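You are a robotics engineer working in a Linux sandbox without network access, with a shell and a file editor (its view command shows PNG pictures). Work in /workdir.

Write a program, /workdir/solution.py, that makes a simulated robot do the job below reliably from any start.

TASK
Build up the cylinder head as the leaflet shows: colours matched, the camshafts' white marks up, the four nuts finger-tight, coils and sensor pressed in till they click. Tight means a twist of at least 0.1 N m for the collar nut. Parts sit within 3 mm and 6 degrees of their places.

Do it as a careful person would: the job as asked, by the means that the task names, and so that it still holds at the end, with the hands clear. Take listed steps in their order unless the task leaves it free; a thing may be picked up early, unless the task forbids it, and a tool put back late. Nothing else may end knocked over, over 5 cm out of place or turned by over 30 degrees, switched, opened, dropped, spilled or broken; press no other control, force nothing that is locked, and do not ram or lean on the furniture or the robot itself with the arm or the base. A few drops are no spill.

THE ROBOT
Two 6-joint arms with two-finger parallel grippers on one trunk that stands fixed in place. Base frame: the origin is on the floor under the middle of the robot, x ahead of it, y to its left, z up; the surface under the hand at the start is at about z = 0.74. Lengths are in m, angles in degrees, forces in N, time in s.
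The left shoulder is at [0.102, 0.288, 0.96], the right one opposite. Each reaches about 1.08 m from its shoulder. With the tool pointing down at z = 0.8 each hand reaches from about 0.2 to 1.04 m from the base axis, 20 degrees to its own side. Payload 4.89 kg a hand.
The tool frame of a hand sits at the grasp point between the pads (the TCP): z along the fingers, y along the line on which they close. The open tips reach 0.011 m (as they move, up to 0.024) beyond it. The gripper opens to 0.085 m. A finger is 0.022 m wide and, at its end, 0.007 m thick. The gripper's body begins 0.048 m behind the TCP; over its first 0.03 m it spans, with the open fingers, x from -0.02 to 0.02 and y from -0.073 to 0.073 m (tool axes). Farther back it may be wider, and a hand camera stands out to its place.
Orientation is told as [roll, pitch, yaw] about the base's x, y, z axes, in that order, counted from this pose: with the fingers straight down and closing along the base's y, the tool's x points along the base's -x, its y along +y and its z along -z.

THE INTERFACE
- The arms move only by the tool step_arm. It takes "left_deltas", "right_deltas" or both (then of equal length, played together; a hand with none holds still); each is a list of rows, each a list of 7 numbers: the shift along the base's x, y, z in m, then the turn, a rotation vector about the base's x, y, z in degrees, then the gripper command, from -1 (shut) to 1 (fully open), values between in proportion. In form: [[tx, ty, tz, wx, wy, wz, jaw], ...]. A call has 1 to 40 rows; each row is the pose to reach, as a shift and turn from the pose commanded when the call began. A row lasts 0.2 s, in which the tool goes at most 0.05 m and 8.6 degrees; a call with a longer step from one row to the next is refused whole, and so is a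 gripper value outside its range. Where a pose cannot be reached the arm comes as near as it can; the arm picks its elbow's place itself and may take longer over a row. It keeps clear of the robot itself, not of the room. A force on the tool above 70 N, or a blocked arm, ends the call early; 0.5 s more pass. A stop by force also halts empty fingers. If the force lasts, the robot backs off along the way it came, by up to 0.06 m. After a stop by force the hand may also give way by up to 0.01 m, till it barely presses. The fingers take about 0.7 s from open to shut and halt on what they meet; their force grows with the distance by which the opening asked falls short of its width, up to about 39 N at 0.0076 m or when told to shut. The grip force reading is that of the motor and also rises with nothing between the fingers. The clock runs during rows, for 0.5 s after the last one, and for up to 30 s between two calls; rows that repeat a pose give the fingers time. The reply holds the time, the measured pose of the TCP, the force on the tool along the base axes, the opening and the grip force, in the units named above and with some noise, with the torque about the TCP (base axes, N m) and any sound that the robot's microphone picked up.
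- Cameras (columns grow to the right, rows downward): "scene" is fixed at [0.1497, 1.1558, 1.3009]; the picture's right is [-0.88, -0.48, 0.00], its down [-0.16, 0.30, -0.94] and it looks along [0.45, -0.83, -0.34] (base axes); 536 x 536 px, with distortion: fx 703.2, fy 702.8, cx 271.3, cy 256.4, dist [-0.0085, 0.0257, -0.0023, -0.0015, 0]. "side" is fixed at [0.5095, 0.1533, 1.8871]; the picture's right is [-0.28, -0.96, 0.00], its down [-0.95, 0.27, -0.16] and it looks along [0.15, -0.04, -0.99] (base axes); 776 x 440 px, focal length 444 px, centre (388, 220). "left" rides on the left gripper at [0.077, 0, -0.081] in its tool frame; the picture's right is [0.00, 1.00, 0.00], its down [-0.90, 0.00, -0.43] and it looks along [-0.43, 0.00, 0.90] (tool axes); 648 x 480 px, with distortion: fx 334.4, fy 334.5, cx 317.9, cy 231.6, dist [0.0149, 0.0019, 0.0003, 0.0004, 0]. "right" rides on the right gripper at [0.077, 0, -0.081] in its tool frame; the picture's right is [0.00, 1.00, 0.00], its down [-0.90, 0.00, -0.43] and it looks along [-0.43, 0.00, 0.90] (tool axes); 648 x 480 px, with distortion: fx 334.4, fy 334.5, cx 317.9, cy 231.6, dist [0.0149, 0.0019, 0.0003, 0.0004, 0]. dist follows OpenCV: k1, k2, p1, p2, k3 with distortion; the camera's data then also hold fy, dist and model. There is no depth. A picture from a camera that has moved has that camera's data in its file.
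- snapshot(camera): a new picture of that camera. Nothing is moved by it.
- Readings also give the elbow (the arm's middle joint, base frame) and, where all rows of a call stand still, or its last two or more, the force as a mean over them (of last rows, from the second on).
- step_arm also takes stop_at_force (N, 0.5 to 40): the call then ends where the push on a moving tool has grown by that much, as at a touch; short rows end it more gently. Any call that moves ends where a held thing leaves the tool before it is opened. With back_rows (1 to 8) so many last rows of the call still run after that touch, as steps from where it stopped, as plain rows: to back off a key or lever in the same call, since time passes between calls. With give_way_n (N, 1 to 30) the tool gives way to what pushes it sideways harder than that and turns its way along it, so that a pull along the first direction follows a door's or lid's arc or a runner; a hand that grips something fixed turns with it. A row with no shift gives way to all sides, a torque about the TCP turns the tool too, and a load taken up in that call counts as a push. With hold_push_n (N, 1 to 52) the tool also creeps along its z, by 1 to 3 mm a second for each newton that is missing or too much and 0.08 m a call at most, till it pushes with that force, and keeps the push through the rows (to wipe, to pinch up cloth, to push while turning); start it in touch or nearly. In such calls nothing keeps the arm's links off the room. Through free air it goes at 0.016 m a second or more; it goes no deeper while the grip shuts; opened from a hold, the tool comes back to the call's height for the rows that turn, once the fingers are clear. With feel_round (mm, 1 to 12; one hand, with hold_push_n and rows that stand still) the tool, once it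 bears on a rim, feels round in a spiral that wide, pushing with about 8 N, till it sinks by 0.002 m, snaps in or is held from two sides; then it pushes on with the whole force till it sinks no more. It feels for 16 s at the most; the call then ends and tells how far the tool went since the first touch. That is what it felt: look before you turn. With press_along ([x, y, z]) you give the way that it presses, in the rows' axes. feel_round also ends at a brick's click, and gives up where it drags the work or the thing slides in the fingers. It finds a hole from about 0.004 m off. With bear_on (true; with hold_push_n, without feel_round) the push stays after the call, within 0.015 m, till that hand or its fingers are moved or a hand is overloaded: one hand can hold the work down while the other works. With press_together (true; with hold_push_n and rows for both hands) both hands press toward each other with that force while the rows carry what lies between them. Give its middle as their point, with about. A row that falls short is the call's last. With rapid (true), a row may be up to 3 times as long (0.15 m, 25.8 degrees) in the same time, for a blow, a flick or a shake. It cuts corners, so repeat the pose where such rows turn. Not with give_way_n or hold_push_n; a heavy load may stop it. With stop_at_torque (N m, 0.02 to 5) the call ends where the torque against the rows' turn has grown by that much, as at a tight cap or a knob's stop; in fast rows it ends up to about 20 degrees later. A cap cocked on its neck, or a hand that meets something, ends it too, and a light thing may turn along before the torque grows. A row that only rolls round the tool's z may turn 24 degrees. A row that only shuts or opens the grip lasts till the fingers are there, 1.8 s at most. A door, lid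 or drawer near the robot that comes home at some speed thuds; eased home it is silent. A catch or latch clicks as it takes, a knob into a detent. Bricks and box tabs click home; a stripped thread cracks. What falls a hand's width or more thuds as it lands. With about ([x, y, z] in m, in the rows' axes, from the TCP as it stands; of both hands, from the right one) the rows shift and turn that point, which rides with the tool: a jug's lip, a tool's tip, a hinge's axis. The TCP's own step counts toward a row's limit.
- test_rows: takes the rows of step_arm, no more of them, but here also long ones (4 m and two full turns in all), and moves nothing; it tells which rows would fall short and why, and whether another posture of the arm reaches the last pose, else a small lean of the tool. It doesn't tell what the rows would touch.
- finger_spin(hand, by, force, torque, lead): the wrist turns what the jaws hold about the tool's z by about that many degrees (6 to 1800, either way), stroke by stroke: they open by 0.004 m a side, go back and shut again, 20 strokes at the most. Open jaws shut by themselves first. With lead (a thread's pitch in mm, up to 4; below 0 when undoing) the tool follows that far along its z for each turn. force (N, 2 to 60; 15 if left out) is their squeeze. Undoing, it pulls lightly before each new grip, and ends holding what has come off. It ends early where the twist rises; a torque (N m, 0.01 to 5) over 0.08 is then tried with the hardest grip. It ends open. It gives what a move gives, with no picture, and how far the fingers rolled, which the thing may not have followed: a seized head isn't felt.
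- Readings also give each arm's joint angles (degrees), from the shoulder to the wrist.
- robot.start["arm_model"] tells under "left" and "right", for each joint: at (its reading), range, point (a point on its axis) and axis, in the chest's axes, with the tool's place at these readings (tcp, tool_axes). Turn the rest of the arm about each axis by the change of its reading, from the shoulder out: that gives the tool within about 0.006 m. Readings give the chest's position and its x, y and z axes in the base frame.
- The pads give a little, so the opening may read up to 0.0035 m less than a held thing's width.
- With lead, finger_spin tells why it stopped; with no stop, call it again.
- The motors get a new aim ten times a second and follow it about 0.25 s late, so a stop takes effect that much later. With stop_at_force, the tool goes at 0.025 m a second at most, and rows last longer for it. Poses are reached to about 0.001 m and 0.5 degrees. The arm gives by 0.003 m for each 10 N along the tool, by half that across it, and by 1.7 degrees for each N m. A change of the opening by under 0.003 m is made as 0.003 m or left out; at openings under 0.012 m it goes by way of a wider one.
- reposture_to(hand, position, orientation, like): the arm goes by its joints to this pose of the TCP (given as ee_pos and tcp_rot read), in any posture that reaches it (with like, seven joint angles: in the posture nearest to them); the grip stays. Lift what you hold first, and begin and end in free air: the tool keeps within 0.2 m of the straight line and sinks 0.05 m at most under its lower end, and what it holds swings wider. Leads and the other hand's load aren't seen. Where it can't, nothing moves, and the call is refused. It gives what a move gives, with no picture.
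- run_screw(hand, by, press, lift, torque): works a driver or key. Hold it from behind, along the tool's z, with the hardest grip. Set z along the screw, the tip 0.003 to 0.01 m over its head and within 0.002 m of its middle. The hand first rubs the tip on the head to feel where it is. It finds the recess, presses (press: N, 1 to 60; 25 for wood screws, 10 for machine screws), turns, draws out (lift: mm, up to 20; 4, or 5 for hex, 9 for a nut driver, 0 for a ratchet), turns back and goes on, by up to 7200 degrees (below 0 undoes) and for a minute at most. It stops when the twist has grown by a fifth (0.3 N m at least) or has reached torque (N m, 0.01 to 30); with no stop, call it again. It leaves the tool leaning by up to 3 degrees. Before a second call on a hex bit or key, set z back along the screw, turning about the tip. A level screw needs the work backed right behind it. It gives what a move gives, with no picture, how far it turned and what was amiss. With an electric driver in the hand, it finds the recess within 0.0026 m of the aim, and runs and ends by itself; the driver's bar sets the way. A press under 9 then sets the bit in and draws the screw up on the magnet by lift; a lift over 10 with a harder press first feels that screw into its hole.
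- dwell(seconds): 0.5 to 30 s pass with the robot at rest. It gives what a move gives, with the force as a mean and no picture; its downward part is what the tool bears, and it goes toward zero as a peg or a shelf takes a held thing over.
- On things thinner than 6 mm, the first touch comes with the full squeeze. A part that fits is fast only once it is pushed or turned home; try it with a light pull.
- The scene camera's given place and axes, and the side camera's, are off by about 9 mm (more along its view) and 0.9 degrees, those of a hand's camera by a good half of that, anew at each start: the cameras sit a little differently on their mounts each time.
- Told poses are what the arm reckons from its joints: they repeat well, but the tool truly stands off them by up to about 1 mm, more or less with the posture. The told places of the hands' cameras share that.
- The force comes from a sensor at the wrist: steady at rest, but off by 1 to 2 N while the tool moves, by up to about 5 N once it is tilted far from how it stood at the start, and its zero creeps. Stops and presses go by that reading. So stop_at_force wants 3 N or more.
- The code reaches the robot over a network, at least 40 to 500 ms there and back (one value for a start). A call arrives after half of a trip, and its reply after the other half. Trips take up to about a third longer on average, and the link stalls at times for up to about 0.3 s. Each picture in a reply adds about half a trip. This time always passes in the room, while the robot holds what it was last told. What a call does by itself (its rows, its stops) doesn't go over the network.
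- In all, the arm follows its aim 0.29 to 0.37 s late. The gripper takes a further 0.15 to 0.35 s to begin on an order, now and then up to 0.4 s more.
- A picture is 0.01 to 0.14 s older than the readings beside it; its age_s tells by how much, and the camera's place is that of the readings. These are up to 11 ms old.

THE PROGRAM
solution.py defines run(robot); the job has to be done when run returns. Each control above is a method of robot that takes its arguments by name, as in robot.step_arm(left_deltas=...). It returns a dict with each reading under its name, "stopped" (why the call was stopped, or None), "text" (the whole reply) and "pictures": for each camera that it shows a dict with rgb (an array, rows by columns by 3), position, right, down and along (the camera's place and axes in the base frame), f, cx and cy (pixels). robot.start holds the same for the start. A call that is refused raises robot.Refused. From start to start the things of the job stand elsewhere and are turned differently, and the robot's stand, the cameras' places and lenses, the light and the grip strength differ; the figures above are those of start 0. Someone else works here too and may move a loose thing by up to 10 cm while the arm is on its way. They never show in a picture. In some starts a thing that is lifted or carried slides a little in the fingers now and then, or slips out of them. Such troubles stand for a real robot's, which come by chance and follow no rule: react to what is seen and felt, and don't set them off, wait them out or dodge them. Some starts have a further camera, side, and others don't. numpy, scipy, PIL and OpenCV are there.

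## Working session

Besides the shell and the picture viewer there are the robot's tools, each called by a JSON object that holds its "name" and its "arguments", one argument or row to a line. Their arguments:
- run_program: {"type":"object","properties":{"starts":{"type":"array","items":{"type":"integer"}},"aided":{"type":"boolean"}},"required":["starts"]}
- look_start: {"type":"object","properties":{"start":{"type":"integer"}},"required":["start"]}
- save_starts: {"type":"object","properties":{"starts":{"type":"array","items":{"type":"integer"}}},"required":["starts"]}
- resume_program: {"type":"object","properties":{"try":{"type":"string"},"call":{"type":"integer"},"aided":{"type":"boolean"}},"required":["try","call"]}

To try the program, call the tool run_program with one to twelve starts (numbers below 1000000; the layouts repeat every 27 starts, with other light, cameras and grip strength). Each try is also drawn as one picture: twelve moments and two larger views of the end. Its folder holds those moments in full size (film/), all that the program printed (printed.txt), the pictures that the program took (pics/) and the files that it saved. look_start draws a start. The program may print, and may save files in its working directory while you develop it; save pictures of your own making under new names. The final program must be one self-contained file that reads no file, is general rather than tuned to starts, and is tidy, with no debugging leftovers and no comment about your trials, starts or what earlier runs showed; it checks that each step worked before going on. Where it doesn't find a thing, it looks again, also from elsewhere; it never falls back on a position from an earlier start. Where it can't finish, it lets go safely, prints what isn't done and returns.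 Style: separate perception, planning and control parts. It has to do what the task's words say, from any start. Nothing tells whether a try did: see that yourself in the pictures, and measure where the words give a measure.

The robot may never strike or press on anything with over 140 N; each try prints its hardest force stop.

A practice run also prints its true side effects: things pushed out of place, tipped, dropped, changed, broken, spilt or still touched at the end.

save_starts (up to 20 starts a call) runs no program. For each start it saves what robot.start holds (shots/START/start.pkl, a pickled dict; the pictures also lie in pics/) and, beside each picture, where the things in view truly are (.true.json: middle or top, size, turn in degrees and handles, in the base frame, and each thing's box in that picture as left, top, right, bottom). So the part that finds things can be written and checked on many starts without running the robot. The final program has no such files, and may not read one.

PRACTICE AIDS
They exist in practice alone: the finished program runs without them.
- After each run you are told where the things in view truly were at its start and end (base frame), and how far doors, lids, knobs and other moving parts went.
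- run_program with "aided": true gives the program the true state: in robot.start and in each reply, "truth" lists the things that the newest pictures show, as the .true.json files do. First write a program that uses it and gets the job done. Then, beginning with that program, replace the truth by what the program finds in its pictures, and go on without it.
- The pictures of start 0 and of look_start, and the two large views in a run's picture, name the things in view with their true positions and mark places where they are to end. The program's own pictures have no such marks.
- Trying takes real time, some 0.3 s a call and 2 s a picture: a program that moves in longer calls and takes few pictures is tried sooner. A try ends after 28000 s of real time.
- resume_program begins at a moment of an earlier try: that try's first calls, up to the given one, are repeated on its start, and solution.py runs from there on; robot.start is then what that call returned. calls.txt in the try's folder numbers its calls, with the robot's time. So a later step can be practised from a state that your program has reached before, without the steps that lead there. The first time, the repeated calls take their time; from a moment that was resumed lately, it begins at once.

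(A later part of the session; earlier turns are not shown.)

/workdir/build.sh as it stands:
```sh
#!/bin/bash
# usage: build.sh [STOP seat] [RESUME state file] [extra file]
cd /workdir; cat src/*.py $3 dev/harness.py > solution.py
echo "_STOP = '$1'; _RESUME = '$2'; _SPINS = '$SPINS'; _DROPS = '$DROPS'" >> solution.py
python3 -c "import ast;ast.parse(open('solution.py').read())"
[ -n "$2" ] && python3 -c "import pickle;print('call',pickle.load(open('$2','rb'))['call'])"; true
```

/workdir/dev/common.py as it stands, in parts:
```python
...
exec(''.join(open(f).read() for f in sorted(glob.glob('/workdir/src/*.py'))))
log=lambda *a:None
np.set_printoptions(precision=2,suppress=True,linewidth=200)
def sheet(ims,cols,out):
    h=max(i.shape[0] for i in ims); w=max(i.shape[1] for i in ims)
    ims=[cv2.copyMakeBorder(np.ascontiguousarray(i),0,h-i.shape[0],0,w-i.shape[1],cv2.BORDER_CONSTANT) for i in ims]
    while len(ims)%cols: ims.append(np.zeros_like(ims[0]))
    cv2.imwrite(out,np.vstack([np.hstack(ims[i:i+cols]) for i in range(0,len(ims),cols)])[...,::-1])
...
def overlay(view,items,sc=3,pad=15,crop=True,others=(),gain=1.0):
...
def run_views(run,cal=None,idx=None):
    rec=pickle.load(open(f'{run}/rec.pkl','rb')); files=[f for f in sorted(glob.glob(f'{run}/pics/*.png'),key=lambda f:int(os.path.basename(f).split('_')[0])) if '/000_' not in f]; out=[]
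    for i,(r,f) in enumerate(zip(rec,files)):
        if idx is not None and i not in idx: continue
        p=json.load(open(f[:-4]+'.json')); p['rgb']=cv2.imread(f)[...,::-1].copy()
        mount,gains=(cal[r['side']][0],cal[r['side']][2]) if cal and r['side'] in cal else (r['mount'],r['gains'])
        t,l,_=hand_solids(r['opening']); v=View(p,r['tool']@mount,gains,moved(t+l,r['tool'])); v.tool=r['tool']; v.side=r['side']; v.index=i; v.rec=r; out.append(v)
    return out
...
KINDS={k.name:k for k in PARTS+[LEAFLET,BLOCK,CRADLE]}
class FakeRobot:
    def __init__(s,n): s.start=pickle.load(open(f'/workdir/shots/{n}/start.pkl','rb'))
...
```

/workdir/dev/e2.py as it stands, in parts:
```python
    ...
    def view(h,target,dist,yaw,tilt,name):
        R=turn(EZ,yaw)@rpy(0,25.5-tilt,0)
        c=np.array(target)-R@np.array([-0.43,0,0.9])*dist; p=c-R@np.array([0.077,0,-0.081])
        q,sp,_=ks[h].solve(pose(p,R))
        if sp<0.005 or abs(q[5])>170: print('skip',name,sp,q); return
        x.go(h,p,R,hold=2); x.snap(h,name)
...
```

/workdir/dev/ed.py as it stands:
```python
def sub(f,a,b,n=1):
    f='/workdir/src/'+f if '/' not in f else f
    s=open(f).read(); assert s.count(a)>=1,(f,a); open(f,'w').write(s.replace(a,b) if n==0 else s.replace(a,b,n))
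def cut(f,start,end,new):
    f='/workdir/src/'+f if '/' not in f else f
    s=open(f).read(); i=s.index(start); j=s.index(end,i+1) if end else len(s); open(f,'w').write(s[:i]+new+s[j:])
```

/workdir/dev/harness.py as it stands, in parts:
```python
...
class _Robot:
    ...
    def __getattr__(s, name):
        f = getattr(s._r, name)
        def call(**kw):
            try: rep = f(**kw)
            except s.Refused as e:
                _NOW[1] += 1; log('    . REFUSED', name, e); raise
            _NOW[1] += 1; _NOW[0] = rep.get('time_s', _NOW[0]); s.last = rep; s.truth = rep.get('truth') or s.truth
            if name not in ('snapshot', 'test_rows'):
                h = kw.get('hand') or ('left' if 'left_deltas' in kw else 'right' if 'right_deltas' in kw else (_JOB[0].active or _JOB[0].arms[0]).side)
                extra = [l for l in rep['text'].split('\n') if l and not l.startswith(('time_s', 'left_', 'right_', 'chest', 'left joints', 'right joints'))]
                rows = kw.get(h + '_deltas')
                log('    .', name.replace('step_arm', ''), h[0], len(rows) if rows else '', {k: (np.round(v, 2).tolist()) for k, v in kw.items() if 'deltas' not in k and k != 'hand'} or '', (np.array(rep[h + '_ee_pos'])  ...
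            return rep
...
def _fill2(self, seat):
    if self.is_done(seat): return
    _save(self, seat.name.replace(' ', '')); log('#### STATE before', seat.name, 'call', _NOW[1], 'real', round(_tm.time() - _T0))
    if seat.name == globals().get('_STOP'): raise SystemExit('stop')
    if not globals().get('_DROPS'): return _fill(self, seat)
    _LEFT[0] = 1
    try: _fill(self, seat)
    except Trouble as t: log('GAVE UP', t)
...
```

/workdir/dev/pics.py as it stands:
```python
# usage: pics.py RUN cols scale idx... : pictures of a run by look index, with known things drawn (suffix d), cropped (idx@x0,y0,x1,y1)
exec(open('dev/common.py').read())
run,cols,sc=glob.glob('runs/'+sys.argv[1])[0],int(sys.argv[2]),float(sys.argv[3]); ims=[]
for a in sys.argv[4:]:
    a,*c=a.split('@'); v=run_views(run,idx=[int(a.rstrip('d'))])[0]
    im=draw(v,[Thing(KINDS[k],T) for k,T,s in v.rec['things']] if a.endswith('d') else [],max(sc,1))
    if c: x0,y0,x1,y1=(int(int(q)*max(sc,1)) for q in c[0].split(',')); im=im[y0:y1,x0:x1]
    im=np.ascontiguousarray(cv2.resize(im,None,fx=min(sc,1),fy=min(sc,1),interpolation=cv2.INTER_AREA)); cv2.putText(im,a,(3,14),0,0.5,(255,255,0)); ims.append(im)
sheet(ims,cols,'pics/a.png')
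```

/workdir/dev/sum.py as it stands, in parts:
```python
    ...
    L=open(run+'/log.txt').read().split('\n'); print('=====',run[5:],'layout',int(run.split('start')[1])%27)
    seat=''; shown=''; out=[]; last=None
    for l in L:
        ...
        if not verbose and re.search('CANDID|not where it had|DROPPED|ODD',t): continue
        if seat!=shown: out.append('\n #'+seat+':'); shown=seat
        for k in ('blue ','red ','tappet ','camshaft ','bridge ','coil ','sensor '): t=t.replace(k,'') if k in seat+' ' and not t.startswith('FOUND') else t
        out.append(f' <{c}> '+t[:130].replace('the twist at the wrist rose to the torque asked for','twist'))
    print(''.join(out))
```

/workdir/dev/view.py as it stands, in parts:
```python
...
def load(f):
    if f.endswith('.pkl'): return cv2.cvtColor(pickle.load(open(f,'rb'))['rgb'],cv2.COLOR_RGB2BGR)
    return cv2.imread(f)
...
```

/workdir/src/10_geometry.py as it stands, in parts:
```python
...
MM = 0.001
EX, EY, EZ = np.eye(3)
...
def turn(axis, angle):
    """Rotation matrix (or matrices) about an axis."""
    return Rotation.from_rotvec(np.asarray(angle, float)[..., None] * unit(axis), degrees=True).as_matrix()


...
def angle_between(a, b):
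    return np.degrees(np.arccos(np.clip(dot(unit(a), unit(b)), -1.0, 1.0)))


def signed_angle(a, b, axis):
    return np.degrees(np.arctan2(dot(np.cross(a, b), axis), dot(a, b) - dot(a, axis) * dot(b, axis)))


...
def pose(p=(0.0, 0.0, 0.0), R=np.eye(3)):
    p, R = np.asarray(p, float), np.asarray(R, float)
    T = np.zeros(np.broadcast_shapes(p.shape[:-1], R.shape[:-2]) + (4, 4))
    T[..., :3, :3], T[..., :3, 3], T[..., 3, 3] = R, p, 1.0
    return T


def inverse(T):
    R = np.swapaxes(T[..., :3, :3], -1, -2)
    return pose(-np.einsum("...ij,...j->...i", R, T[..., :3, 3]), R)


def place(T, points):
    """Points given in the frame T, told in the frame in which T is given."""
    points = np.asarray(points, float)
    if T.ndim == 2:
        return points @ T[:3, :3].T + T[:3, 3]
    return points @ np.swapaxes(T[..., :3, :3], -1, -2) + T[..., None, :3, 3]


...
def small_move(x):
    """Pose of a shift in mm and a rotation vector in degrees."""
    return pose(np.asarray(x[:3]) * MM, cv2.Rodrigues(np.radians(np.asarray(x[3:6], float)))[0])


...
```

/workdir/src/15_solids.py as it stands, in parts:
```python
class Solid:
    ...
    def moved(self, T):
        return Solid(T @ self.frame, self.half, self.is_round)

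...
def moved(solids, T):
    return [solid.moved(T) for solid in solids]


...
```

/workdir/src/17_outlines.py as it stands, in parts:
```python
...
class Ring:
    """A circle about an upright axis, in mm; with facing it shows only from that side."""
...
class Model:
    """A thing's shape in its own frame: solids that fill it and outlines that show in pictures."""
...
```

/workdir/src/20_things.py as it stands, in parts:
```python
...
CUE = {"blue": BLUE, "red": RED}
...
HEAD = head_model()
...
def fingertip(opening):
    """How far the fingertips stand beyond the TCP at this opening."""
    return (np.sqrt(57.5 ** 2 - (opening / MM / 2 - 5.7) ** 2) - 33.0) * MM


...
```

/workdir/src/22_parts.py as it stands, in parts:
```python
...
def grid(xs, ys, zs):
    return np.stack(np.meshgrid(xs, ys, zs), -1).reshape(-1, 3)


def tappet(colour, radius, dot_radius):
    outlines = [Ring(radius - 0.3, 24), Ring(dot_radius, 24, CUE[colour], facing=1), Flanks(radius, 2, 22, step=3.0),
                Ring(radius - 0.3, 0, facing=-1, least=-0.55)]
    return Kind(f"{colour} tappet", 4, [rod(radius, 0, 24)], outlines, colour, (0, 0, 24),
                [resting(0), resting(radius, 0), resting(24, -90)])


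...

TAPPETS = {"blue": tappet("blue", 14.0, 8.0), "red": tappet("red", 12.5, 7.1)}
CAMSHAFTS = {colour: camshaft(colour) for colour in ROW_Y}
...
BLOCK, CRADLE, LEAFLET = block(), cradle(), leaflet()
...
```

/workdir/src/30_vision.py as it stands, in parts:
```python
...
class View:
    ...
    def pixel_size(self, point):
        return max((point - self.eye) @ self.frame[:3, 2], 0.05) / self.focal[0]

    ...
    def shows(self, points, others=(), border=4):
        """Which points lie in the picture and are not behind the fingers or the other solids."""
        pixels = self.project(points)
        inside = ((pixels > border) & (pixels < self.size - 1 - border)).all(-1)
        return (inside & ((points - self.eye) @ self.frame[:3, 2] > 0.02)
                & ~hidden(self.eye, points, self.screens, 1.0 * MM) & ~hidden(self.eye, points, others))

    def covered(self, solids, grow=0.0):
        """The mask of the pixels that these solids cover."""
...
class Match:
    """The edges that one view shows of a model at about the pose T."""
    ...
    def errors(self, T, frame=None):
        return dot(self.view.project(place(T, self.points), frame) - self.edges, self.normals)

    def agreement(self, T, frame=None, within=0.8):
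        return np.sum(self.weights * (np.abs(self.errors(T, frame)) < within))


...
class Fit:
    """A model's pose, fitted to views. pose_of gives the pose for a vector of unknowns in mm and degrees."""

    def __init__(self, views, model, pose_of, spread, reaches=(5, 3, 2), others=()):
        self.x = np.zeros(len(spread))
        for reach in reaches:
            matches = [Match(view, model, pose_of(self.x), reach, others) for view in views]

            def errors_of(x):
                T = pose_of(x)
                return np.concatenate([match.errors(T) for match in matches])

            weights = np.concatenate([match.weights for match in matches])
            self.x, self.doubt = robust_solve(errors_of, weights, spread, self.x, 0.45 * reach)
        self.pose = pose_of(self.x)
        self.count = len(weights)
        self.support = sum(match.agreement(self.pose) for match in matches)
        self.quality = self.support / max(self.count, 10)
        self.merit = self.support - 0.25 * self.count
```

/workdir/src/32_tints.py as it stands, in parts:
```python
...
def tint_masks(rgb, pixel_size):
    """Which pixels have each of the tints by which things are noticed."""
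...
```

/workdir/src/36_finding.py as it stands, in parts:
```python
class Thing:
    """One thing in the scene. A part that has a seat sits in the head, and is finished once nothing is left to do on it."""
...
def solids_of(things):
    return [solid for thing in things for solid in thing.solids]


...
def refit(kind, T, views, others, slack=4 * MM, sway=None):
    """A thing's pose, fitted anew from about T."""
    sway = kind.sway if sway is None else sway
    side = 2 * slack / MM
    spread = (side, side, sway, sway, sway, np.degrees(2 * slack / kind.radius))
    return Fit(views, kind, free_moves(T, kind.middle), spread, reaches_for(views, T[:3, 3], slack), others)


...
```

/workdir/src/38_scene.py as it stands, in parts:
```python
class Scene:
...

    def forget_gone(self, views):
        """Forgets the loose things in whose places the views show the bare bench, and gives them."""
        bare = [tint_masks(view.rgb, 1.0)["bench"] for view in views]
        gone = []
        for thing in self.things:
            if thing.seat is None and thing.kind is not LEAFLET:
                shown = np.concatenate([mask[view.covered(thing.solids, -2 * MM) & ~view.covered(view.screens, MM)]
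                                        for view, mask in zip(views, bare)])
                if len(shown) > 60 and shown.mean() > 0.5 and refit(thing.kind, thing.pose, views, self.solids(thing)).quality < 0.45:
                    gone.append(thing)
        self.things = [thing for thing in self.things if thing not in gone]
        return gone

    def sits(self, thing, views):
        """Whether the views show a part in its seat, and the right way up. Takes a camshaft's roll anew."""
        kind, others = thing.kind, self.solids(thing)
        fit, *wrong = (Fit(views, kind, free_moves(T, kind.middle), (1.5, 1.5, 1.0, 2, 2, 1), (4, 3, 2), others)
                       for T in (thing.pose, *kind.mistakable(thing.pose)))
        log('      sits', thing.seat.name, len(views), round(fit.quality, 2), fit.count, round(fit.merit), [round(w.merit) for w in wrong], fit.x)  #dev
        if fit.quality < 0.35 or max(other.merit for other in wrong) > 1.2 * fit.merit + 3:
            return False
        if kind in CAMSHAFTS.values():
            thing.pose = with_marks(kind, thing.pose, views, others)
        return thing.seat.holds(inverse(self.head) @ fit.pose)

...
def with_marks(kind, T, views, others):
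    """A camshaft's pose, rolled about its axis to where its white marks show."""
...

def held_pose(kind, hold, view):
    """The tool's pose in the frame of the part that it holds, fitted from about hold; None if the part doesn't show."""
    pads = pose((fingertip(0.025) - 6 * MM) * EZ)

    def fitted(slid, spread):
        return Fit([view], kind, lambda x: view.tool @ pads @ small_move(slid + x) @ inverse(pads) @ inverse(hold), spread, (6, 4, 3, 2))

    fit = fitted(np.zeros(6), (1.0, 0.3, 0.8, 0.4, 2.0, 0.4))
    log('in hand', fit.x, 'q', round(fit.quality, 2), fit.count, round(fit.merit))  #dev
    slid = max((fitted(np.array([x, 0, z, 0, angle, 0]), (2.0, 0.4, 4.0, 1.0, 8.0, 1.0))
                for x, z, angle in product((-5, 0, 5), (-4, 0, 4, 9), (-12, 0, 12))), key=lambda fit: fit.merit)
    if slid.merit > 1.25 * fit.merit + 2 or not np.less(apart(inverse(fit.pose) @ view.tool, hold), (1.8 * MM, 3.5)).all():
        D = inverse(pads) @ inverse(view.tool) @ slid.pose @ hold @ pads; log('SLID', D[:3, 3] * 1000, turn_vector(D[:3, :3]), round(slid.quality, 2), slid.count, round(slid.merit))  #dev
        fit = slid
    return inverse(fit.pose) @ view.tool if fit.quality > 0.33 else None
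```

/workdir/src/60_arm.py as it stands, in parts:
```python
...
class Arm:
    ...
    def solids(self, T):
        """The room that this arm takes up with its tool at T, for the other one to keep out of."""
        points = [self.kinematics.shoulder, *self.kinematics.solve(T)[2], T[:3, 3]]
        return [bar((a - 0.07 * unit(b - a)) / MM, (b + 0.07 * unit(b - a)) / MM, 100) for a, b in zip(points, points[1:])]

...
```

```bash
cd /workdir && python3 - <<'E'
exec(open('dev/ed.py').read())
sub('dev/sum.py',"""r'left the|slip|thud|REFUSED|fell|crack|force on|blocked|stops so far.*stopped in row \\d+ \\(\\w+ hand\\): (?!the push|the held)',l)""","""r'left the|slip|thud|REFUSED|fell|crack|passed its limit|blocked',l)""")
sub('dev/sum.py',"        out.append(f' <{c}> '","        key=re.sub(r'[-\\d. ]+','',t)\n        if not verbose and out and seen.get((seat,key),0)>=3: continue\n        seen[seat,key]=seen.get((seat,key),0)+1\n        out.append(f' <{c}> '")
sub('dev/sum.py',"last=None","seen={}")
sub('dev/sum.py',"        if seat!=shown:","        if not verbose and seen.get((seat,re.sub(r'[-\\d. ]+','',t)),0)>=3: continue\n        if seat!=shown:")
sub('dev/harness.py',"        def call(**kw):\n","        def call(**kw):\n            if _tm.time() - _T0 > float(globals().get('_CAP') or 2400): raise SystemExit('time cap')\n")
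s=open('build.sh').read().replace("_DROPS = '$DROPS'","_DROPS = '$DROPS'; _CAP = '$CAP'"); open('build.sh','w').write(s)
E
cat > /tmp/t2.py <<'E'
exec(open('dev/common.py').read())
rec=pickle.load(open('runs/015_start3/rec.pkl','rb'))
r=[r for r in rec if r['held']][2]
print(r['call'],r['held']); print([t for t in r['truth'] if 'tappet' in t['name']][:2]); print(set(t['name'] for r in rec for t in r['truth']))
E
python3 /tmp/t2.py
```

```text
83 blue tappet
[{'name': 'red-dot tappet', 'centre': [0.639, 0.031, 0.752], 'size': [0.025, 0.025, 0.024], 'yaw': -12.0, 'tilt': 0, 'foot_top_z': [0.74, 0.764]}, {'name': 'red-dot tappet', 'centre': [0.639, -0.167, 0.752], 'size': [0.025, 0.025, 0.024], 'yaw': 157.0, 'tilt': 0, 'foot_top_z': [0.74, 0.764]}]
{'bearing bridge', 'blue-dot tappet', 'red-dot tappet', 'red-band camshaft', 'blue-band camshaft', 'collar nut'}
```

```bash
cd /workdir && cat >> dev/common.py <<'E'
TRUE_NAMES={'blue tappet':'blue-dot tappet','red tappet':'red-dot tappet','blue camshaft':'blue-band camshaft','red camshaft':'red-band camshaft','bridge':'bearing bridge','nut':'collar nut'}
def true_near(rec,name,p):
    c=[t for t in rec['truth'] or [] if t['name']==TRUE_NAMES.get(name)]
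    return min(c,key=lambda t:np.linalg.norm(np.array(t['centre'])-p)) if c else None
def recs(run): return pickle.load(open(f'{run}/rec.pkl','rb'))
E
cat > dev/t_held.py <<'E'
exec(open('dev/common.py').read())
import collections
want=sys.argv[1]; data=[]
for run in sys.argv[2:]:
    run='runs/'+run; R=recs(run); idx=[i for i,r in enumerate(R) if r['held'] and want in r['held']]
    for v in run_views(run,idx=idx[:40]):
        r=v.rec; kind=KINDS[r['held']]; T0=r['tool']@inverse(r['hold']); h=held_pose(kind,r['hold'],v)
        t=true_near(r,r['held'],place(T0,kind.middle))
        if t is None: continue
        c=np.array(t['centre']); T1=r['tool']@inverse(h) if h is not None else T0
        e0,e1=((place(T,kind.middle)-c)@r['tool'][:3,:3]*1000 for T in(T0,T1))
        if kind in CAMSHAFTS.values(): e0,e1=((place(T,[0,0,0.008])-c)@r['tool'][:3,:3]*1000 for T in(T0,T1))
        print(run[-2:],v.index,r['call'],'prior',e0.round(1),'fit',e1.round(1) if h is not None else None,'tilt true',t['tilt'],'prior',round(angle_between(T0[:3,2],EZ)),'fit',round(angle_between(T1[:3,2],EZ)),'lean',round(angle_between(r['hold'][:3,2],-EZ)))
E
python3 dev/t_held.py tappet 015_start1 015_start2 015_start3 015_start5
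```

```text
t1 140 321 prior [-0.5 -0.3  0.7] fit [-0.6 -0.3  0.5] tilt true 3 prior 0 fit 0 lean 0
t1 181 430 prior [-0.6  0.4  0.4] fit [-0.4  0.4  0.3] tilt true 1 prior 0 fit 1 lean 0
t1 192 471 prior [ 0.  -0.3 -2.9] fit [ 1.5 -0.4 -2.4] tilt true 0 prior 0 fit 0 lean 0
t1 202 501 prior [-1.3  0.1  0.6] fit [-1.1  0.1  0.7] tilt true 1 prior 0 fit 0 lean 0
t1 231 582 prior [-1.5  0.2  0.1] fit [-1.5  0.3 -0.1] tilt true 2 prior 0 fit 1 lean 0
t1 248 638 prior [-0.4  0.2  0.4] fit [ 0.5  0.1 -1.2] tilt true 1 prior 0 fit 2 lean 0
t1 252 653 prior [-0.6  0.2 -0.1] fit [-0.3  0.3 -1.5] tilt true 0 prior 0 fit 4 lean 0
t1 267 701 prior [ 0.1 -0.1 -0.3] fit [-0.4 -0.2  0.4] tilt true 1 prior 0 fit 0 lean 36
t1 270 715 prior [ 0.8 -0.1  0.3] fit [ 0.6  0.  -0. ] tilt true 0 prior 0 fit 1 lean 0
t2 34 91 prior [ 0.6 -0.  -0. ] fit [ 0.5 -0.  -0.3] tilt true 0 prior 0 fit 1 lean 0
t2 51 149 prior [ 0.7 -0.2 -0.8] fit [ 0.9 -0.1 -1.1] tilt true 0 prior 0 fit 1 lean 0
t2 77 222 prior [-0.1  0.2 -0.7] fit [ 0.8  0.2 -2.8] tilt true 0 prior 0 fit 3 lean 0
t2 88 258 prior [ 0.6  0.1 -0.8] fit [ 0.8  0.1 -0.7] tilt true 1 prior 0 fit 2 lean 12
t2 92 272 prior [ 0.4  0.1 -0.4] fit [ 0.3  0.  -0.5] tilt true 0 prior 0 fit 1 lean 0
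t2 103 310 prior [-0.6  0.3 -0.5] fit [-0.3  0.2 -0.6] tilt true 2 prior 0 fit 0 lean 0
t2 114 349 prior [-0.5  0.6 -0.4] fit [-0.4  0.7 -0.5] tilt true 2 prior 0 fit 0 lean 0
t2 156 458 prior [-0.2  0.6 -0.1] fit [ 0.6  0.6 -1. ] tilt true 1 prior 0 fit 1 lean 0
t3 20 52 prior [-0.1 -0.1  0.6] fit [ 0.3 -0.1  0.7] tilt true 1 prior 0 fit 1 lean 0
t3 24 69 prior [-0.1  0.5 -0.2] fit [-0.1  0.5 -0.4] tilt true 1 prior 0 fit 0 lean 0
t3 28 83 prior [ 0.7 -0.3  0.5] fit [ 3.6 -0.5 -3.3] tilt true 0 prior 0 fit 1 lean 0
t3 29 92 prior [ 3.6 -0.5 -3.2] fit [ 1.8 -0.5 -3.4] tilt true 9 prior 0 fit 11 lean 1
t3 30 94 prior [ 2.   0.  -2.6] fit [ 2.5  0.  -2.9] tilt true 2 prior 0 fit 1 lean 10
t3 34 110 prior [ 0.8 -0.4  0.4] fit [ 0.6 -0.3 -0.1] tilt true 0 prior 0 fit 1 lean 12
t5 21 56 prior [-0.3 -0.3  0.2] fit [-0.3 -0.2  0. ] tilt true 0 prior 0 fit 1 lean 0
t5 44 124 prior [-0.8 -0.7  0.4] fit [-0.7 -0.7  0.3] tilt true 0 prior 0 fit 1 lean 0
t5 48 139 prior [-0.7  0.1 -0.7] fit [-0.7  0.3 -0.6] tilt true 2 prior 0 fit 1 lean 12
t5 52 154 prior [0.1 0.2 0.6] fit [ 0.7  0.1 -1.2] tilt true 1 prior 0 fit 3 lean 0
t5 81 238 prior [-0.4  0.4  0.8] fit [-0.3  0.4  0.8] tilt true 1 prior 0 fit 1 lean 0
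t5 85 252 prior [-0.2 -0.2  0.6] fit [-0.6 -0.2  0.4] tilt true 1 prior 0 fit 0 lean 0
t5 89 269 prior [-0.5 -0.3  0.3] fit [-0.5 -0.2 -0. ] tilt true 0 prior 0 fit 1 lean 0
t5 93 286 prior [-0.6 -0.2  0.7] fit [ 0.6 -0.2 -0.2] tilt true 1 prior 0 fit 2 lean 0
```

```bash
cd /workdir && for s in 1 2 3 5; do grep -B1 SLID runs/015_start$s/log.txt | grep -v '^--' | paste - - | sed -E 's/ +/ /g; s/in hand \[[^]]*\]//' | cut -c1-150; done; cat > /tmp/t3.py <<'E'
exec(open('dev/common.py').read())
ims=[]
for run,i in (('3',28),('2',77),('5',52),('1',192)):
    v=run_views('runs/015_start'+run,idx=[i])[0]; r=v.rec; kind=KINDS[r['held']]
    ims.append(overlay(v,[(kind,r['tool']@inverse(r['hold']))],sc=3,pad=12))
sheet(ims,4,'pics/a.png')
E
python3 /tmp/t3.py
```

```text
[638 1601.0]  q 0.59 45 15	[638 1601.0] SLID [ 0.56 -0.02 -1.57] [ 0.26 2.24 -0.01] 0.74 44 22
[653 1630.4]  q 0.58 45 15	[653 1630.4] SLID [ 0.94 0.04 -1.3 ] [ 0.03 -3.71 0. ] 0.76 45 23
[1365 3617.7]  q 0.53 108 30	[1365 3617.7] SLID [2.08 0.05 2.22] [ 0.1 -0.69 -0.08] 0.72 108 51
[222 522.7]  q 0.6 47 17	[222 522.7] SLID [ 1.42 -0. -2.04] [-0.3 -3.29 -0.01] 0.75 46 23
[458 1087.7]  q 0.57 46 14	[458 1087.7] SLID [ 0.62 -0.02 -0.94] [-0.16 0.95 0. ] 0.8 45 25
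[946 2554.3]  q 0.49 11 3	[946 2554.3] SLID [ 4.84 0.02 -2.16] [ 0.35 -5.42 -0.5 ] 1.0 17 13
[1125 2992.8]  q 0.32 108 7	[1125 2992.8] SLID [-0.77 -0.05 0.53] [-0.05 -9.71 0.04] 0.76 106 54
[ 83 211.5]  q 0.55 45 14	[ 83 211.5] SLID [ 2.72 -0.14 -3.71] [ 0.33 0.98 -0. ] 0.75 45 22
[ 92 233.5]  q 0.58 45 15	[ 92 233.5] SLID [-0.62 0.01 -0.6 ] [ 0.51 -10.6 0.04] 0.72 49 23
[2579 7075.7]  q 0.54 68 19	[2579 7075.7] SLID [-6.04 0.32 4.27] [0.55 0.03 1.11] 0.73 74 36
[2622 7187.4]  q 1.0 14 10	[2622 7187.4] SLID [4.58 0.03 8.23] [-0.06 12.43 0.29] 0.73 32 15
[2624 7190.0]  q 0.31 32 2	[2624 7190.0] SLID [ 1.03 -0.04 5.91] [-0.21 0.95 0.06] 0.83 31 18
[154 430.1]  q 0.58 48 16	[154 430.1] SLID [ 1.1 0.01 -1.82] [ 0.37 -2.86 0.01] 0.75 47 24
[286 767.0]  q 0.6 46 16	[286 767.0] SLID [ 0.9 -0.01 -0.89] [-0.39 2.08 0.01] 0.75 45 23
[560 1682.3]  q 0.46 73 15	[560 1682.3] SLID [ 0.18 0.03 -1.89] [-0.01 4.43 -0.44] 0.6 73 26
[1634 5550.1]  q 0.79 33 18	[1634 5550.1] SLID [-0.65 0.03 0.66] [ 0.01 5.03 -0.02] 1.0 33 25
[1716 5798.3]  q 0.73 33 16	[1716 5798.3] SLID [ 3.57 -0.02 -4.6 ] [ 0.13 8.36 -0. ] 0.94 33 23
[1777 5977.4]  q 1.0 33 25	[1777 5977.4] SLID [ 0.24 -0. -0.51] [-0.02 -6.19 -0. ] 1.0 33 25
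[1854 6218.1]  q 0.88 33 21	[1854 6218.1] SLID [-0.06 0.06 -0.34] [ 0.11 -6.24 0. ] 1.0 33 25
[1879 6283.3]  q 0.73 33 16	[1879 6283.3] SLID [-0.73 0.01 0.11] [ 0.01 3.69 -0.01] 0.91 33 22
[1933 6466.3]  q 0.97 33 24	[1933 6466.3] SLID [ 0.3 -0.1 -0.44] [-0.05 -5.53 -0.04] 1.0 33 25
[2006 6703.4]  q 0.85 33 20	[2006 6703.4] SLID [-0.27 0. -0.19] [ 0.02 -6.05 -0.01] 1.0 33 25
[2311 7642.0]  q 0.39 108 15	[2311 7642.0] SLID [-0.65 0.15 1.09] [-0.68 -6.61 0.29] 0.76 108 55
```

View /workdir/pics/a.png

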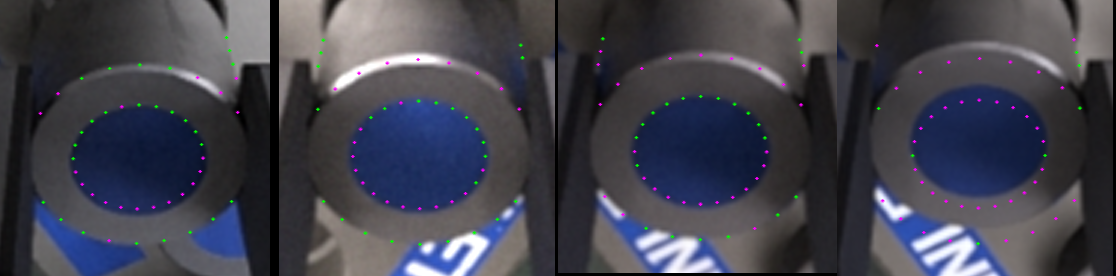

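```bash
cd /workdir && cat > /tmp/t4.py <<'E'
exec(open('dev/common.py').read())
for col in('blue','red'):
  kind=TAPPETS[col]; rs=[]
  for run in '1235':
    run='runs/015_start'+run; R=recs(run); idx=[i for i,r in enumerate(R) if r['held']==kind.name]
    for v in run_views(run,idx=idx):
        r=v.rec; T=r['tool']@inverse(r['hold'])
        if angle_between(T[:3,2],EZ)>10: continue
        best=[]
        for rad in np.arange(6.8,9.1,0.1):
            f=Fit([v],Model([],[Ring(rad,24,CUE[col],facing=1)]),lambda x:T@pose([x[0]*MM,x[1]*MM,0]),(3,3),(8,5,3,2)); m=Match(v,Model([],[Ring(rad,24,CUE[col],facing=1)]),f.pose,3)
            best.append((np.mean(np.abs(m.errors(f.pose))),rad))
        rs.append(min(best)[1])
  print(col,np.round(rs,1))
  rs=[]
  for run in '125':
    run='runs/015_start'+run; R=recs(run)
    for v in run_views(run,idx=range(18,60,3)):
        for k,T,s in v.rec['things']:
            if k==kind.name and not s and T[2,2]>.9 and v.shows(place(T,[[0,0,.024]]),(),40)[0] and np.linalg.norm(v.eye-T[:3,3])<0.3:
                M=Model([],[Ring(kind.solids[0].half[0]/MM*.6,24,CUE[col],facing=1)]); f=Fit([v],M,lambda x:T@pose([x[0]*MM,x[1]*MM,0]),(3,3),(4,3,2)); m=Match(v,M,f.pose,2)
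                if len(m.points)>20: rs.append(np.mean(m.errors(f.pose))*v.pixel_size(T[:3,3])*1000)
  print('far: model - seen mm',np.median(rs),np.std(rs),len(rs))
E
python3 /tmp/t4.py
```

```text
blue [8.1 8.2 8.1 8.1 8.2 8.3 8.3 8.3 7.9 8.2 8.2 8.3 8.4 8.  8.1 8.1 8.2 8.1 8.2]
far: model - seen mm 0.23817232852487905 0.09423372037029787 25
red [7.3 7.2 7.4 7.3 7.3 7.3 7.3 7.3 7.2 7.2 7.3 7.3]
far: model - seen mm 0.2341345109319812 0.2066514060259288 23
```

```bash
cd /workdir && python3 - <<'E'
exec(open('dev/ed.py').read())
sub('22_parts.py','tappet("blue", 14.0, 8.0), "red": tappet("red", 12.5, 7.1)','tappet("blue", 14.0, 8.2), "red": tappet("red", 12.5, 7.3)')
sub('30_vision.py','''    def agreement(self, T, frame=None, within=0.8):
        return np.sum(self.weights * (np.abs(self.errors(T, frame)) < within))''','''    def agreement(self, T):
        within = max(0.8, 0.4 * MM / self.view.pixel_size(T[:3, 3]))
        return np.sum(self.weights * (np.abs(self.errors(T)) < within))''')
sub('30_vision.py','''    def __init__(self, views, model, pose_of, spread, reaches=(5, 3, 2), others=()):
        self.x = np.zeros(len(spread))''','''    def __init__(self, views, model, pose_of, spread, reaches=(5, 3, 2), others=(), start=0.0):
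        self.x = np.zeros(len(spread)) + start''')
cut('38_scene.py','def held_pose(',None,'''def held_pose(kind, hold, view):
    """The tool's pose in the frame of the part that it holds, fitted from about hold; None if the part doesn't show."""
    sag = turn(EY, np.degrees(np.arctan2(-view.tool[2, 0], -view.tool[2, 2])))
    pads = pose((fingertip(0.025) - 6 * MM) * EZ, sag)

    def fitted(spread, start=0.0):
        return Fit([view], kind, lambda x: view.tool @ pads @ small_move(x) @ inverse(pads) @ inverse(hold), spread, (6, 4, 3, 2), start=start)

    fit = fitted((0.7, 0.3, 0.7, 0.4, 1.5, 0.4))
    slid = max((fitted((0.8, 0.4, 3.0, 1.0, 5.0, 1.0), np.array([across, 0, down, 0, angle, 0]))
                for across, down, angle in product((-4, 0, 4), (-3, 0, 3, 6, 10), (-10, 0, 10))), key=lambda fit: fit.merit)
    log('in hand', fit.x, 'q', round(fit.quality, 2), fit.count, round(fit.merit), 'wide', slid.x, round(slid.quality, 2), slid.count, round(slid.merit))  #dev
    if slid.merit > 1.4 * fit.merit + 3:
        log('SLID', slid.x)  #dev
        fit = slid
    return inverse(fit.pose) @ view.tool if fit.quality > 0.33 else None


''')
cut('38_scene.py','    def forget_gone(','    def sits(','''    def forget_gone(self, views):
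        """Forgets the loose things in whose places the views show the bare bench, and gives them."""
        gone = []
        for thing in [thing for thing in self.things if thing.seat is None and thing.kind is not LEAFLET]:
            others, skin = self.solids(thing), place(thing.pose, thing.kind.skin[::3])
            seeing = [view for view in views if view.shows(skin, others, 10).mean() > 0.7]
            shown = [tint_masks(view.rgb, 1.0)["bench"][view.covered(thing.solids, -2 * MM)] for view in seeing]
            if shown and np.concatenate(shown + [[0]]).mean() > 0.6 and refit(thing.kind, thing.pose, seeing, others).quality < 0.3:
                gone.append(thing)
        self.things = [thing for thing in self.things if thing not in gone]
        return gone

''')
E
sed -i 's/^log=lambda \*a:None/log=(lambda *a:print("   ",*a)) if os.environ.get("LOG") else lambda *a:None/' dev/common.py
cat > dev/t_held.py <<'E'
exec(open('dev/common.py').read())
msgs=[]; log=lambda *a:msgs.append(' '.join(map(str,a)))
for run in sys.argv[1:]:
    run='runs/'+run; R=recs(run); idx=[i for i,r in enumerate(R) if r['held']]; n=0
    for v in run_views(run,idx=idx[:45]):
        r=v.rec; kind=KINDS[r['held']]; T0=r['tool']@inverse(r['hold']); msgs.clear(); h=held_pose(kind,r['hold'],v); n+=1
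        t=true_near(r,r['held'],place(T0,kind.middle)); T1=r['tool']@inverse(h) if h is not None else T0
        mid=[0,0,0.0075] if kind in CAMSHAFTS.values() else kind.middle
        e0,e1=((place(T,mid)-t['centre'])*1000 if t else np.zeros(3) for T in(T0,T1))
        if len(msgs)>1 or h is None or np.linalg.norm(e1)>1.8: print(run[-2:],v.index,r['held'],'prior',e0.round(1),'fit',e1.round(1) if h is not None else None,'tilt',t and t['tilt'],round(angle_between(T0[:3,2],EZ)),round(angle_between(T1[:3,2],EZ)),msgs[0][msgs[0].find('q'):].replace('  ',' '),len(msgs)>1)
    print(n)
E
python3 dev/t_held.py 015_start1 015_start2 015_start3 015_start5
```

```text
t1 192 blue tappet prior [ 0.3 -0.2  2.9] fit [-0.3 -1.2  1.8] tilt 0 0 1 q 0.84 46 27 wide [ 0.18 -0.01 2.28 0.06 0.49 -0. ] 0.87 47 29 False
t1 380 nut prior [ 0.8  0.1 -2.1] fit [ 1.1  0.2 -1.8] tilt 4 0 2 q 0.91 33 22 wide [-0.24 -0.01 -0.62 0.11 2.65 0.02] 0.97 33 24 False
t1 466 coil prior [0. 0. 0.] fit [0. 0. 0.] tilt None 0 1 q 0.52 108 29 wide [ 0.19 0.07 3.12 0.14 -0.42 -0.02] 0.76 108 55 True
23
t2 309 nut prior [-0.3  0.6  1.4] fit [-0.6  0.3 -0.3] tilt 20 25 21 q 0.49 11 3 wide [-0.1  0.  2.24 0.22 -3.68 -0.1 ] 0.82 17 10 True
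t2 310 nut prior [4.4 1.2 1.9] fit [4.4 1.2 1.9] tilt 25 25 25 q 1.0 17 13 wide [ 0.08 0.02 -0.06 0.54 0.33 -0.25] 1.0 17 13 False
t2 353 coil prior [0. 0. 0.] fit [0. 0. 0.] tilt None 0 9 q 0.27 108 2 wide [-0.77 -0.06 -0.02 -0.08 -9.73 0.01] 0.77 106 55 True
28
t3 29 blue tappet prior [-1.5 -3.4  3.1] fit [-1.3 -3.1  3.2] tilt 9 0 2 q 0.7 45 20 wide [-0.16 0.04 -0.2  0.23 -5.32 0.02] 0.78 45 24 False
t3 30 blue tappet prior [-0.8 -1.4  2.9] fit [-0.9 -1.5  2.6] tilt 2 0 1 q 0.74 46 22 wide [-0.25 0.01 1.12 0.42 1.99 -0. ] 0.85 47 28 False
t3 1137 bridge prior [-1.2  5.7 -3.7] fit [-1.3  5.7 -4. ] tilt 8 0 0 q 0.72 76 36 wide [ 0.34 0.18 0.84 0.13 -0.84 0.18] 0.73 77 37 False
t3 1151 bridge prior [-10.9  -0.6  -3.4] fit [-12.1  -0.5  -2.7] tilt 90 90 90 q 0.31 32 2 wide [-0.11 -0.02 -0.13 -0.1  2.86 0.29] 0.52 31 8 True
t3 1152 bridge prior [-15.2   0.1  -8.1] fit [-15.2   0.1  -8.1] tilt 90 90 90 q 0.87 31 19 wide [ 0.01 -0.02 -0.04 -0.08 -0.02 0.04] 0.87 31 19 False
t3 1789 nut prior [ 2.3 -0.1 -0.5] fit [ 1.8 -0.2 -1.1] tilt 0 0 1 q 0.88 33 21 wide [ 0.01 0.13 1.24 0.04 -0.93 -0.05] 0.79 33 18 False
28
t5 180 bridge prior [-0.3  0.4 -1.8] fit [-1.   0.4 -1.6] tilt 177 0 1 q 0.59 73 25 wide [ 0.92 0.05 -0.38 -0.03 1.12 -0.31] 0.64 73 28 False
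t5 187 bridge prior [-0.3 -0.1 -2.2] fit [-0.2  0.1 -0.3] tilt 176 0 5 q 0.52 73 20 wide [ 0.2  0.02 -1.84 0.03 4.41 -0.44] 0.7 73 33 True
t5 628 nut prior [-4.7  0.3  3.7] fit [-4.6  0.3  3.6] tilt 4 0 0 q 0.88 33 21 wide [ 0.01 0.04 -0.01 -0.  0.17 0.02] 0.88 33 21 False
t5 629 nut prior [-5.1  0.1  0.9] fit [-4.8  0.1  0.9] tilt 27 25 24 q 0.88 33 21 wide [-0.32 0.02 -0.01 -0.1  0.78 -0.09] 0.85 33 20 False
45
```

```bash
cd /workdir && sed -n '/^\[481 /,/^\[503 /p' runs/015_start5/log.txt | grep -v '\. *[lr] [0-9]' | cut -c1-150; python3 dev/pics.py 015_start5 3 0.7 176 177 178 179 180 175
```

```text
[481 1415.0] FORCED DROP bridge at height 124
[481 1415.0] DROPPED bridge [690.17  32.11 903.48]
[484 1420.3]     . look right 171
[486 1423.3]     . look right 172
[488 1429.4]     . look right 173
[488 1429.4] CANDIDATE bridge [586.11  32.25 785.5 ] [ 0.13 -0.49  0.86] 0.7
[492 1448.9]     . look left 174
[494 1451.9]     . look left 175
[494 1451.9]       track bridge 2 0.61 205 [ 0.12 -0.88 -1.15 -2.95  0.75 -1.94]
[494 1451.9] FOUND bridge [586.07  31.93 785.05] [ 0.09 -0.49  0.87] None
[494 1451.9] TROUBLE a bridge was not where it had been
[497 1463.4]     . look right 176
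[497 1463.4]       track bridge 1 0.73 86 [0.24 0.24 0.05 0.01 0.05 0.17]
[497 1463.4] inspected bridge [586.31  32.17 785.1 ] [ 0.09 -0.49  0.87]
[497 1463.4] == bridge 1 right cost 1.0 final True lean 30 0 to [0. 0. 1.]
[499 1466.9]     . look right 177
[499 1466.9]       track bridge 1 0.82 77 [ 0.08 -0.01  0.23 -0.02 -0.06  0.09]
[499 1466.9]       track bridge 2 0.78 163 [-0.04  0.01  0.07 -0.02 -0.07 -0.02]
[499 1466.9] last look [ 0.07 -0.    0.31]
```

View /workdir/pics/a.png

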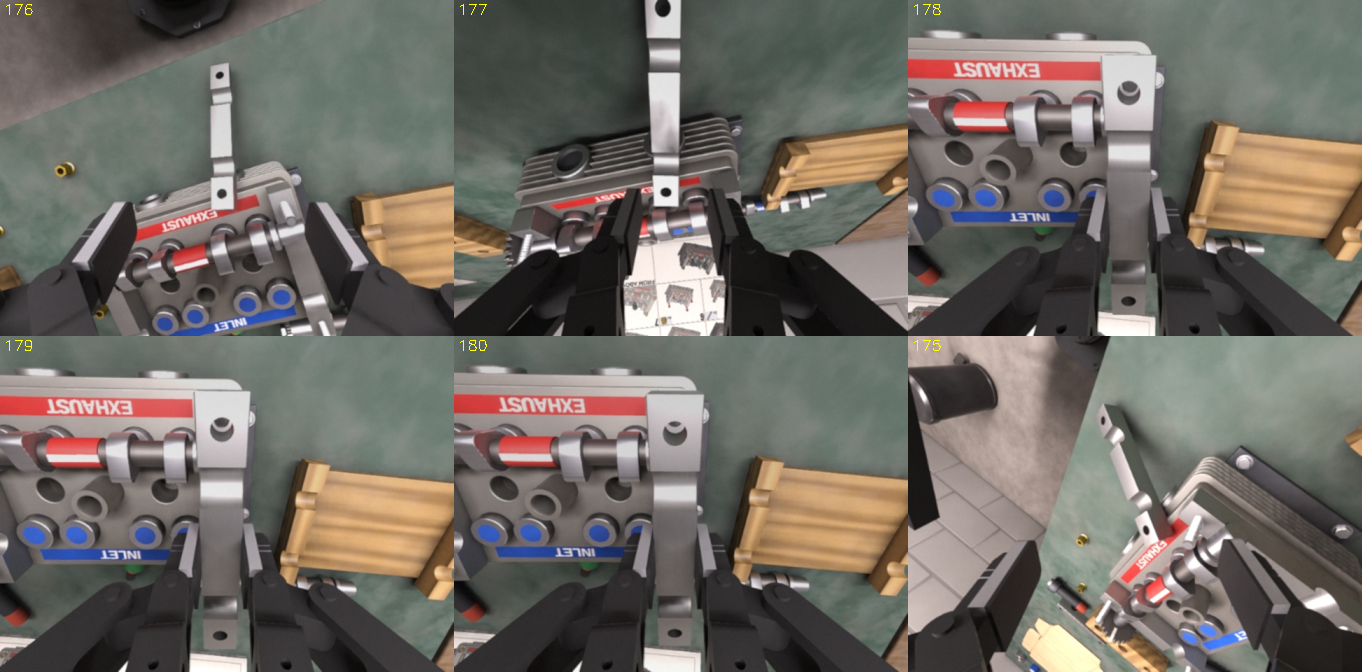

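```bash
cd /workdir && for s in 1 2 3 5; do echo "== $s"; grep -E '\] roll|sits .*camshaft|TRUE UP|STATE before (bridge|nut 1|sensor)' runs/015_start$s/log.txt | sed -E 's/\[ *([0-9]+) [ 0-9.]+\]/\1/; s/ +/ /g; s/([0-9]\.[0-9])[0-9]{3,}/\1/; s/ \[.*//; s/#### STATE before//; s/ call.*//' | head -34 | tr '\n' ';'; echo; done
```

```text
== 1
766 sits blue camshaft 1 0.58 151 50;766 roll 1.2;844 sits red camshaft 1 0.62 126 47;844 roll 0.9;844  bridge 1;948  bridge 2;992 sits blue camshaft 2 0.69 293 130;992 roll 1.3;992 sits red camshaft 2 0.74 291 141;992 roll 1.0;992  nut 1;1239  sensor;1384 sits blue camshaft 2 0.56 219 68;1384 roll 0.6;1384 sits red camshaft 2 0.59 285 97;1384 roll 2.0;
== 2
559 sits blue camshaft 1 0.62 132 48;559 roll 0.5;661 sits red camshaft 1 0.68 132 57;661 roll 2.1;661  bridge 1;700  bridge 2;790 sits blue camshaft 2 0.67 318 132;790 roll 0.3;790 sits red camshaft 2 0.69 309 136;790 roll 1.3;790  nut 1;1043  sensor;1143 sits blue camshaft 2 0.59 190 64;1143 roll 75.7;1143 sits red camshaft 2 0.62 284 104;1143 roll 1.1;1147 sits blue camshaft 2 0.52 282 77;1147 roll 70.2;1179 sits blue camshaft 2 0.64 324 128;1179 roll 73.0;1207 sits blue camshaft 2 0.66 314 128;1207 roll 51.6;1239 sits blue camshaft 2 0.64 327 127;1239 roll 50.6;1267 sits blue camshaft 2 0.59 314 108;1267 roll 42.7;1294 sits blue camshaft 2 0.63 320 121;1294 roll 21.4;1322 sits blue camshaft 2 0.67 322 137;1322 roll 30.9;1326 sits red camshaft 2 0.56 267 83;1326 roll 1.7;1355 sits blue camshaft 2 0.69 311 135;1355 roll 58.0;
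== 3
2384 sits blue camshaft 1 0.59 130 44;2384 roll 0.7;2528  bridge 1;2570  bridge 2;3086 sits blue camshaft 2 0.7 340 152;3086 roll 0.8;3143  bridge 2;3761 sits blue camshaft 2 0.71 318 147;3761 roll 0.6;3830  bridge 2;3944 sits blue camshaft 2 0.64 330 127;3944 roll 1.0;4040  nut 1;4231  sensor;4382 sits blue camshaft 2 0.54 241 70;4382 roll 1.1;4940 sits blue camshaft 2 0.52 285 78;4940 roll 0.8;5355 sits blue camshaft 2 0.52 288 77;5355 roll 0.9;
== 5
470 sits red camshaft 1 0.66 116 47;470 roll 0.4;470  bridge 1;583  bridge 2;661 sits red camshaft 2 0.64 300 118;661 roll 7.0;778 sits red camshaft 2 0.58 286 93;778 roll 6.8;778 TRUE UP 6.8;791 sits red camshaft 1 0.65 104 42;791 roll 1.4;791  bridge 1;1067 sits red camshaft 2 0.59 284 97;1067 roll 0.7;1154  bridge 1;1423 sits red camshaft 2 0.61 284 102;1423 roll 0.1;1510  nut 1;2155  sensor;2401 sits red camshaft 2 0.62 286 105;2401 roll 7.0;2483 sits red camshaft 2 0.63 287 110;2483 roll 6.6;2483 TRUE UP 6.6;2496 sits red camshaft 1 0.64 101 39;2496 roll 2.4;2729 sits red camshaft 2 0.46 270 58;2729 roll 4.0;2789 sits red camshaft 2 0.59 279 94;2789 roll 4.8;2789 TRUE UP 4.8;2802 sits red camshaft 1 0.69 93 41;2802 roll 1.9;2936 sits red camshaft 2 0.49 253 62;
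```

```bash
cd /workdir && cat > /tmp/t5.py <<'E'
exec(open('dev/common.py').read())
run='runs/015_start2'; R=recs(run); idx=[i for i,r in enumerate(R) if 790<=r['call']<=1143]
out=[]
for v in run_views(run,idx=idx):
    r=v.rec; things=[Thing(KINDS[k],T) for k,T,s in r['things']]; cam=[t for t in things if t.kind.name=='blue camshaft'][0]
    others=moved(HEAD.solids,r['head'])+solids_of(t for t in things if t is not cam)
    if v.shows(place(cam.pose,grid([9.6],[0],[-10,0,10])*MM),others).all() and np.linalg.norm(v.eye-cam.middle)<0.3:
        T=with_marks(cam.kind,cam.pose,[v],others); out.append(f"{v.index}/{r['call']}:{signed_angle(EZ,T[:3,0],T[:3,2]):.0f}")
print(' '.join(out))
E
python3 /tmp/t5.py; python3 dev/sum.py 015_start2 | sed -n '/#nut 3/,/#blue cam/p' | cut -c1-700
```

```text
261/790:-2 265/806:-0 271/821:-1 281/864:1 319/978:-1 325/1011:-3 327/1015:-0 329/1020:180 335/1036:-0 338/1054:-153 353/1125:180 354/1127:180 355/1132:180 356/1141:73 357/1143:-168
 #nut 3: <874> == nut 3 left cost 8.9 final False lean 45 37 to [0.99 0. -0.14] <883> FORCED DROP nut at height 11 <894> FOUND nut [651 125 746] [-0.99 -0.07 0.14] None <901> == nut 3 right cost 6.8 final False lean 58 24 to [0. 0. 1.] <914> FOUND nut [650 126 748] [0.99 -0.07 -0.11] None <918> == nut 3 left cost 12 final False lean 15 62 to [0.5 -0.29 0.82] <923>  w 0.0 30 stopped in row 3 (left hand): the held thing left the tool <934> FOUND nut [652 121 747] [0.99 -0.01 -0.17] None <938> == nut 3 left cost 11 final False lean 45 32 to [-0.41 0.11 0.91] <946> SLID [4.84 0.02 -2.16] [0.35 -5.42 -0.5] 1.0 17 13
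 #nut 4: <985> == nut 4 right cost 1.3 final False lean 12 12 to [0. 0. 1.] <1008> FORCED DROP nut at height 58 <1020> FOUND nut [641 -36 747] [-0.01 0.01 1.] None
 #coil 2: <1093> == 2 right cost 1.9 final False lean 15 3 to [1. 0. 0.06] <1103> FORCED DROP at height 11 <1115> FOUND coil [666 84 754] [1. -0. 0.06] None <1125> SLID [-0.77 -0.05 0.53] [-0.05 -9.71 0.04] 0.76 106 54
 #blue camshaft: <1147> TROUBLE the can't be rolled in place <1152> == right cost 11 final False lean 19 40 to [0.64 -0.76 0.08] <1158>  w 18 40 stops so far: 1, the hardest at 72 N | stopped in row 4 (right hand): the force on the tool passed its limit at 72 N (the <1159> d <1161> FORCED DROP at height 28 <1175> FOUND blue camshaft [801 -31 829] [0.26 -0.97 -0.] blue camshaft <1179> TROUBLE the can't be rolled in place <1183> == right cost 11 final False lean 22 40 to [0.64 -0.76 0.08] <1189>  w 0.0 30 stops so far: 1, the hardest at 72 N | stopped in row 4 (right hand): the held thing left the tool <1203> FOUND blue camshaft [801 -30 829] [0.6 -0.8 0.] blue camshaft <1207> TROUBLE the can'
```

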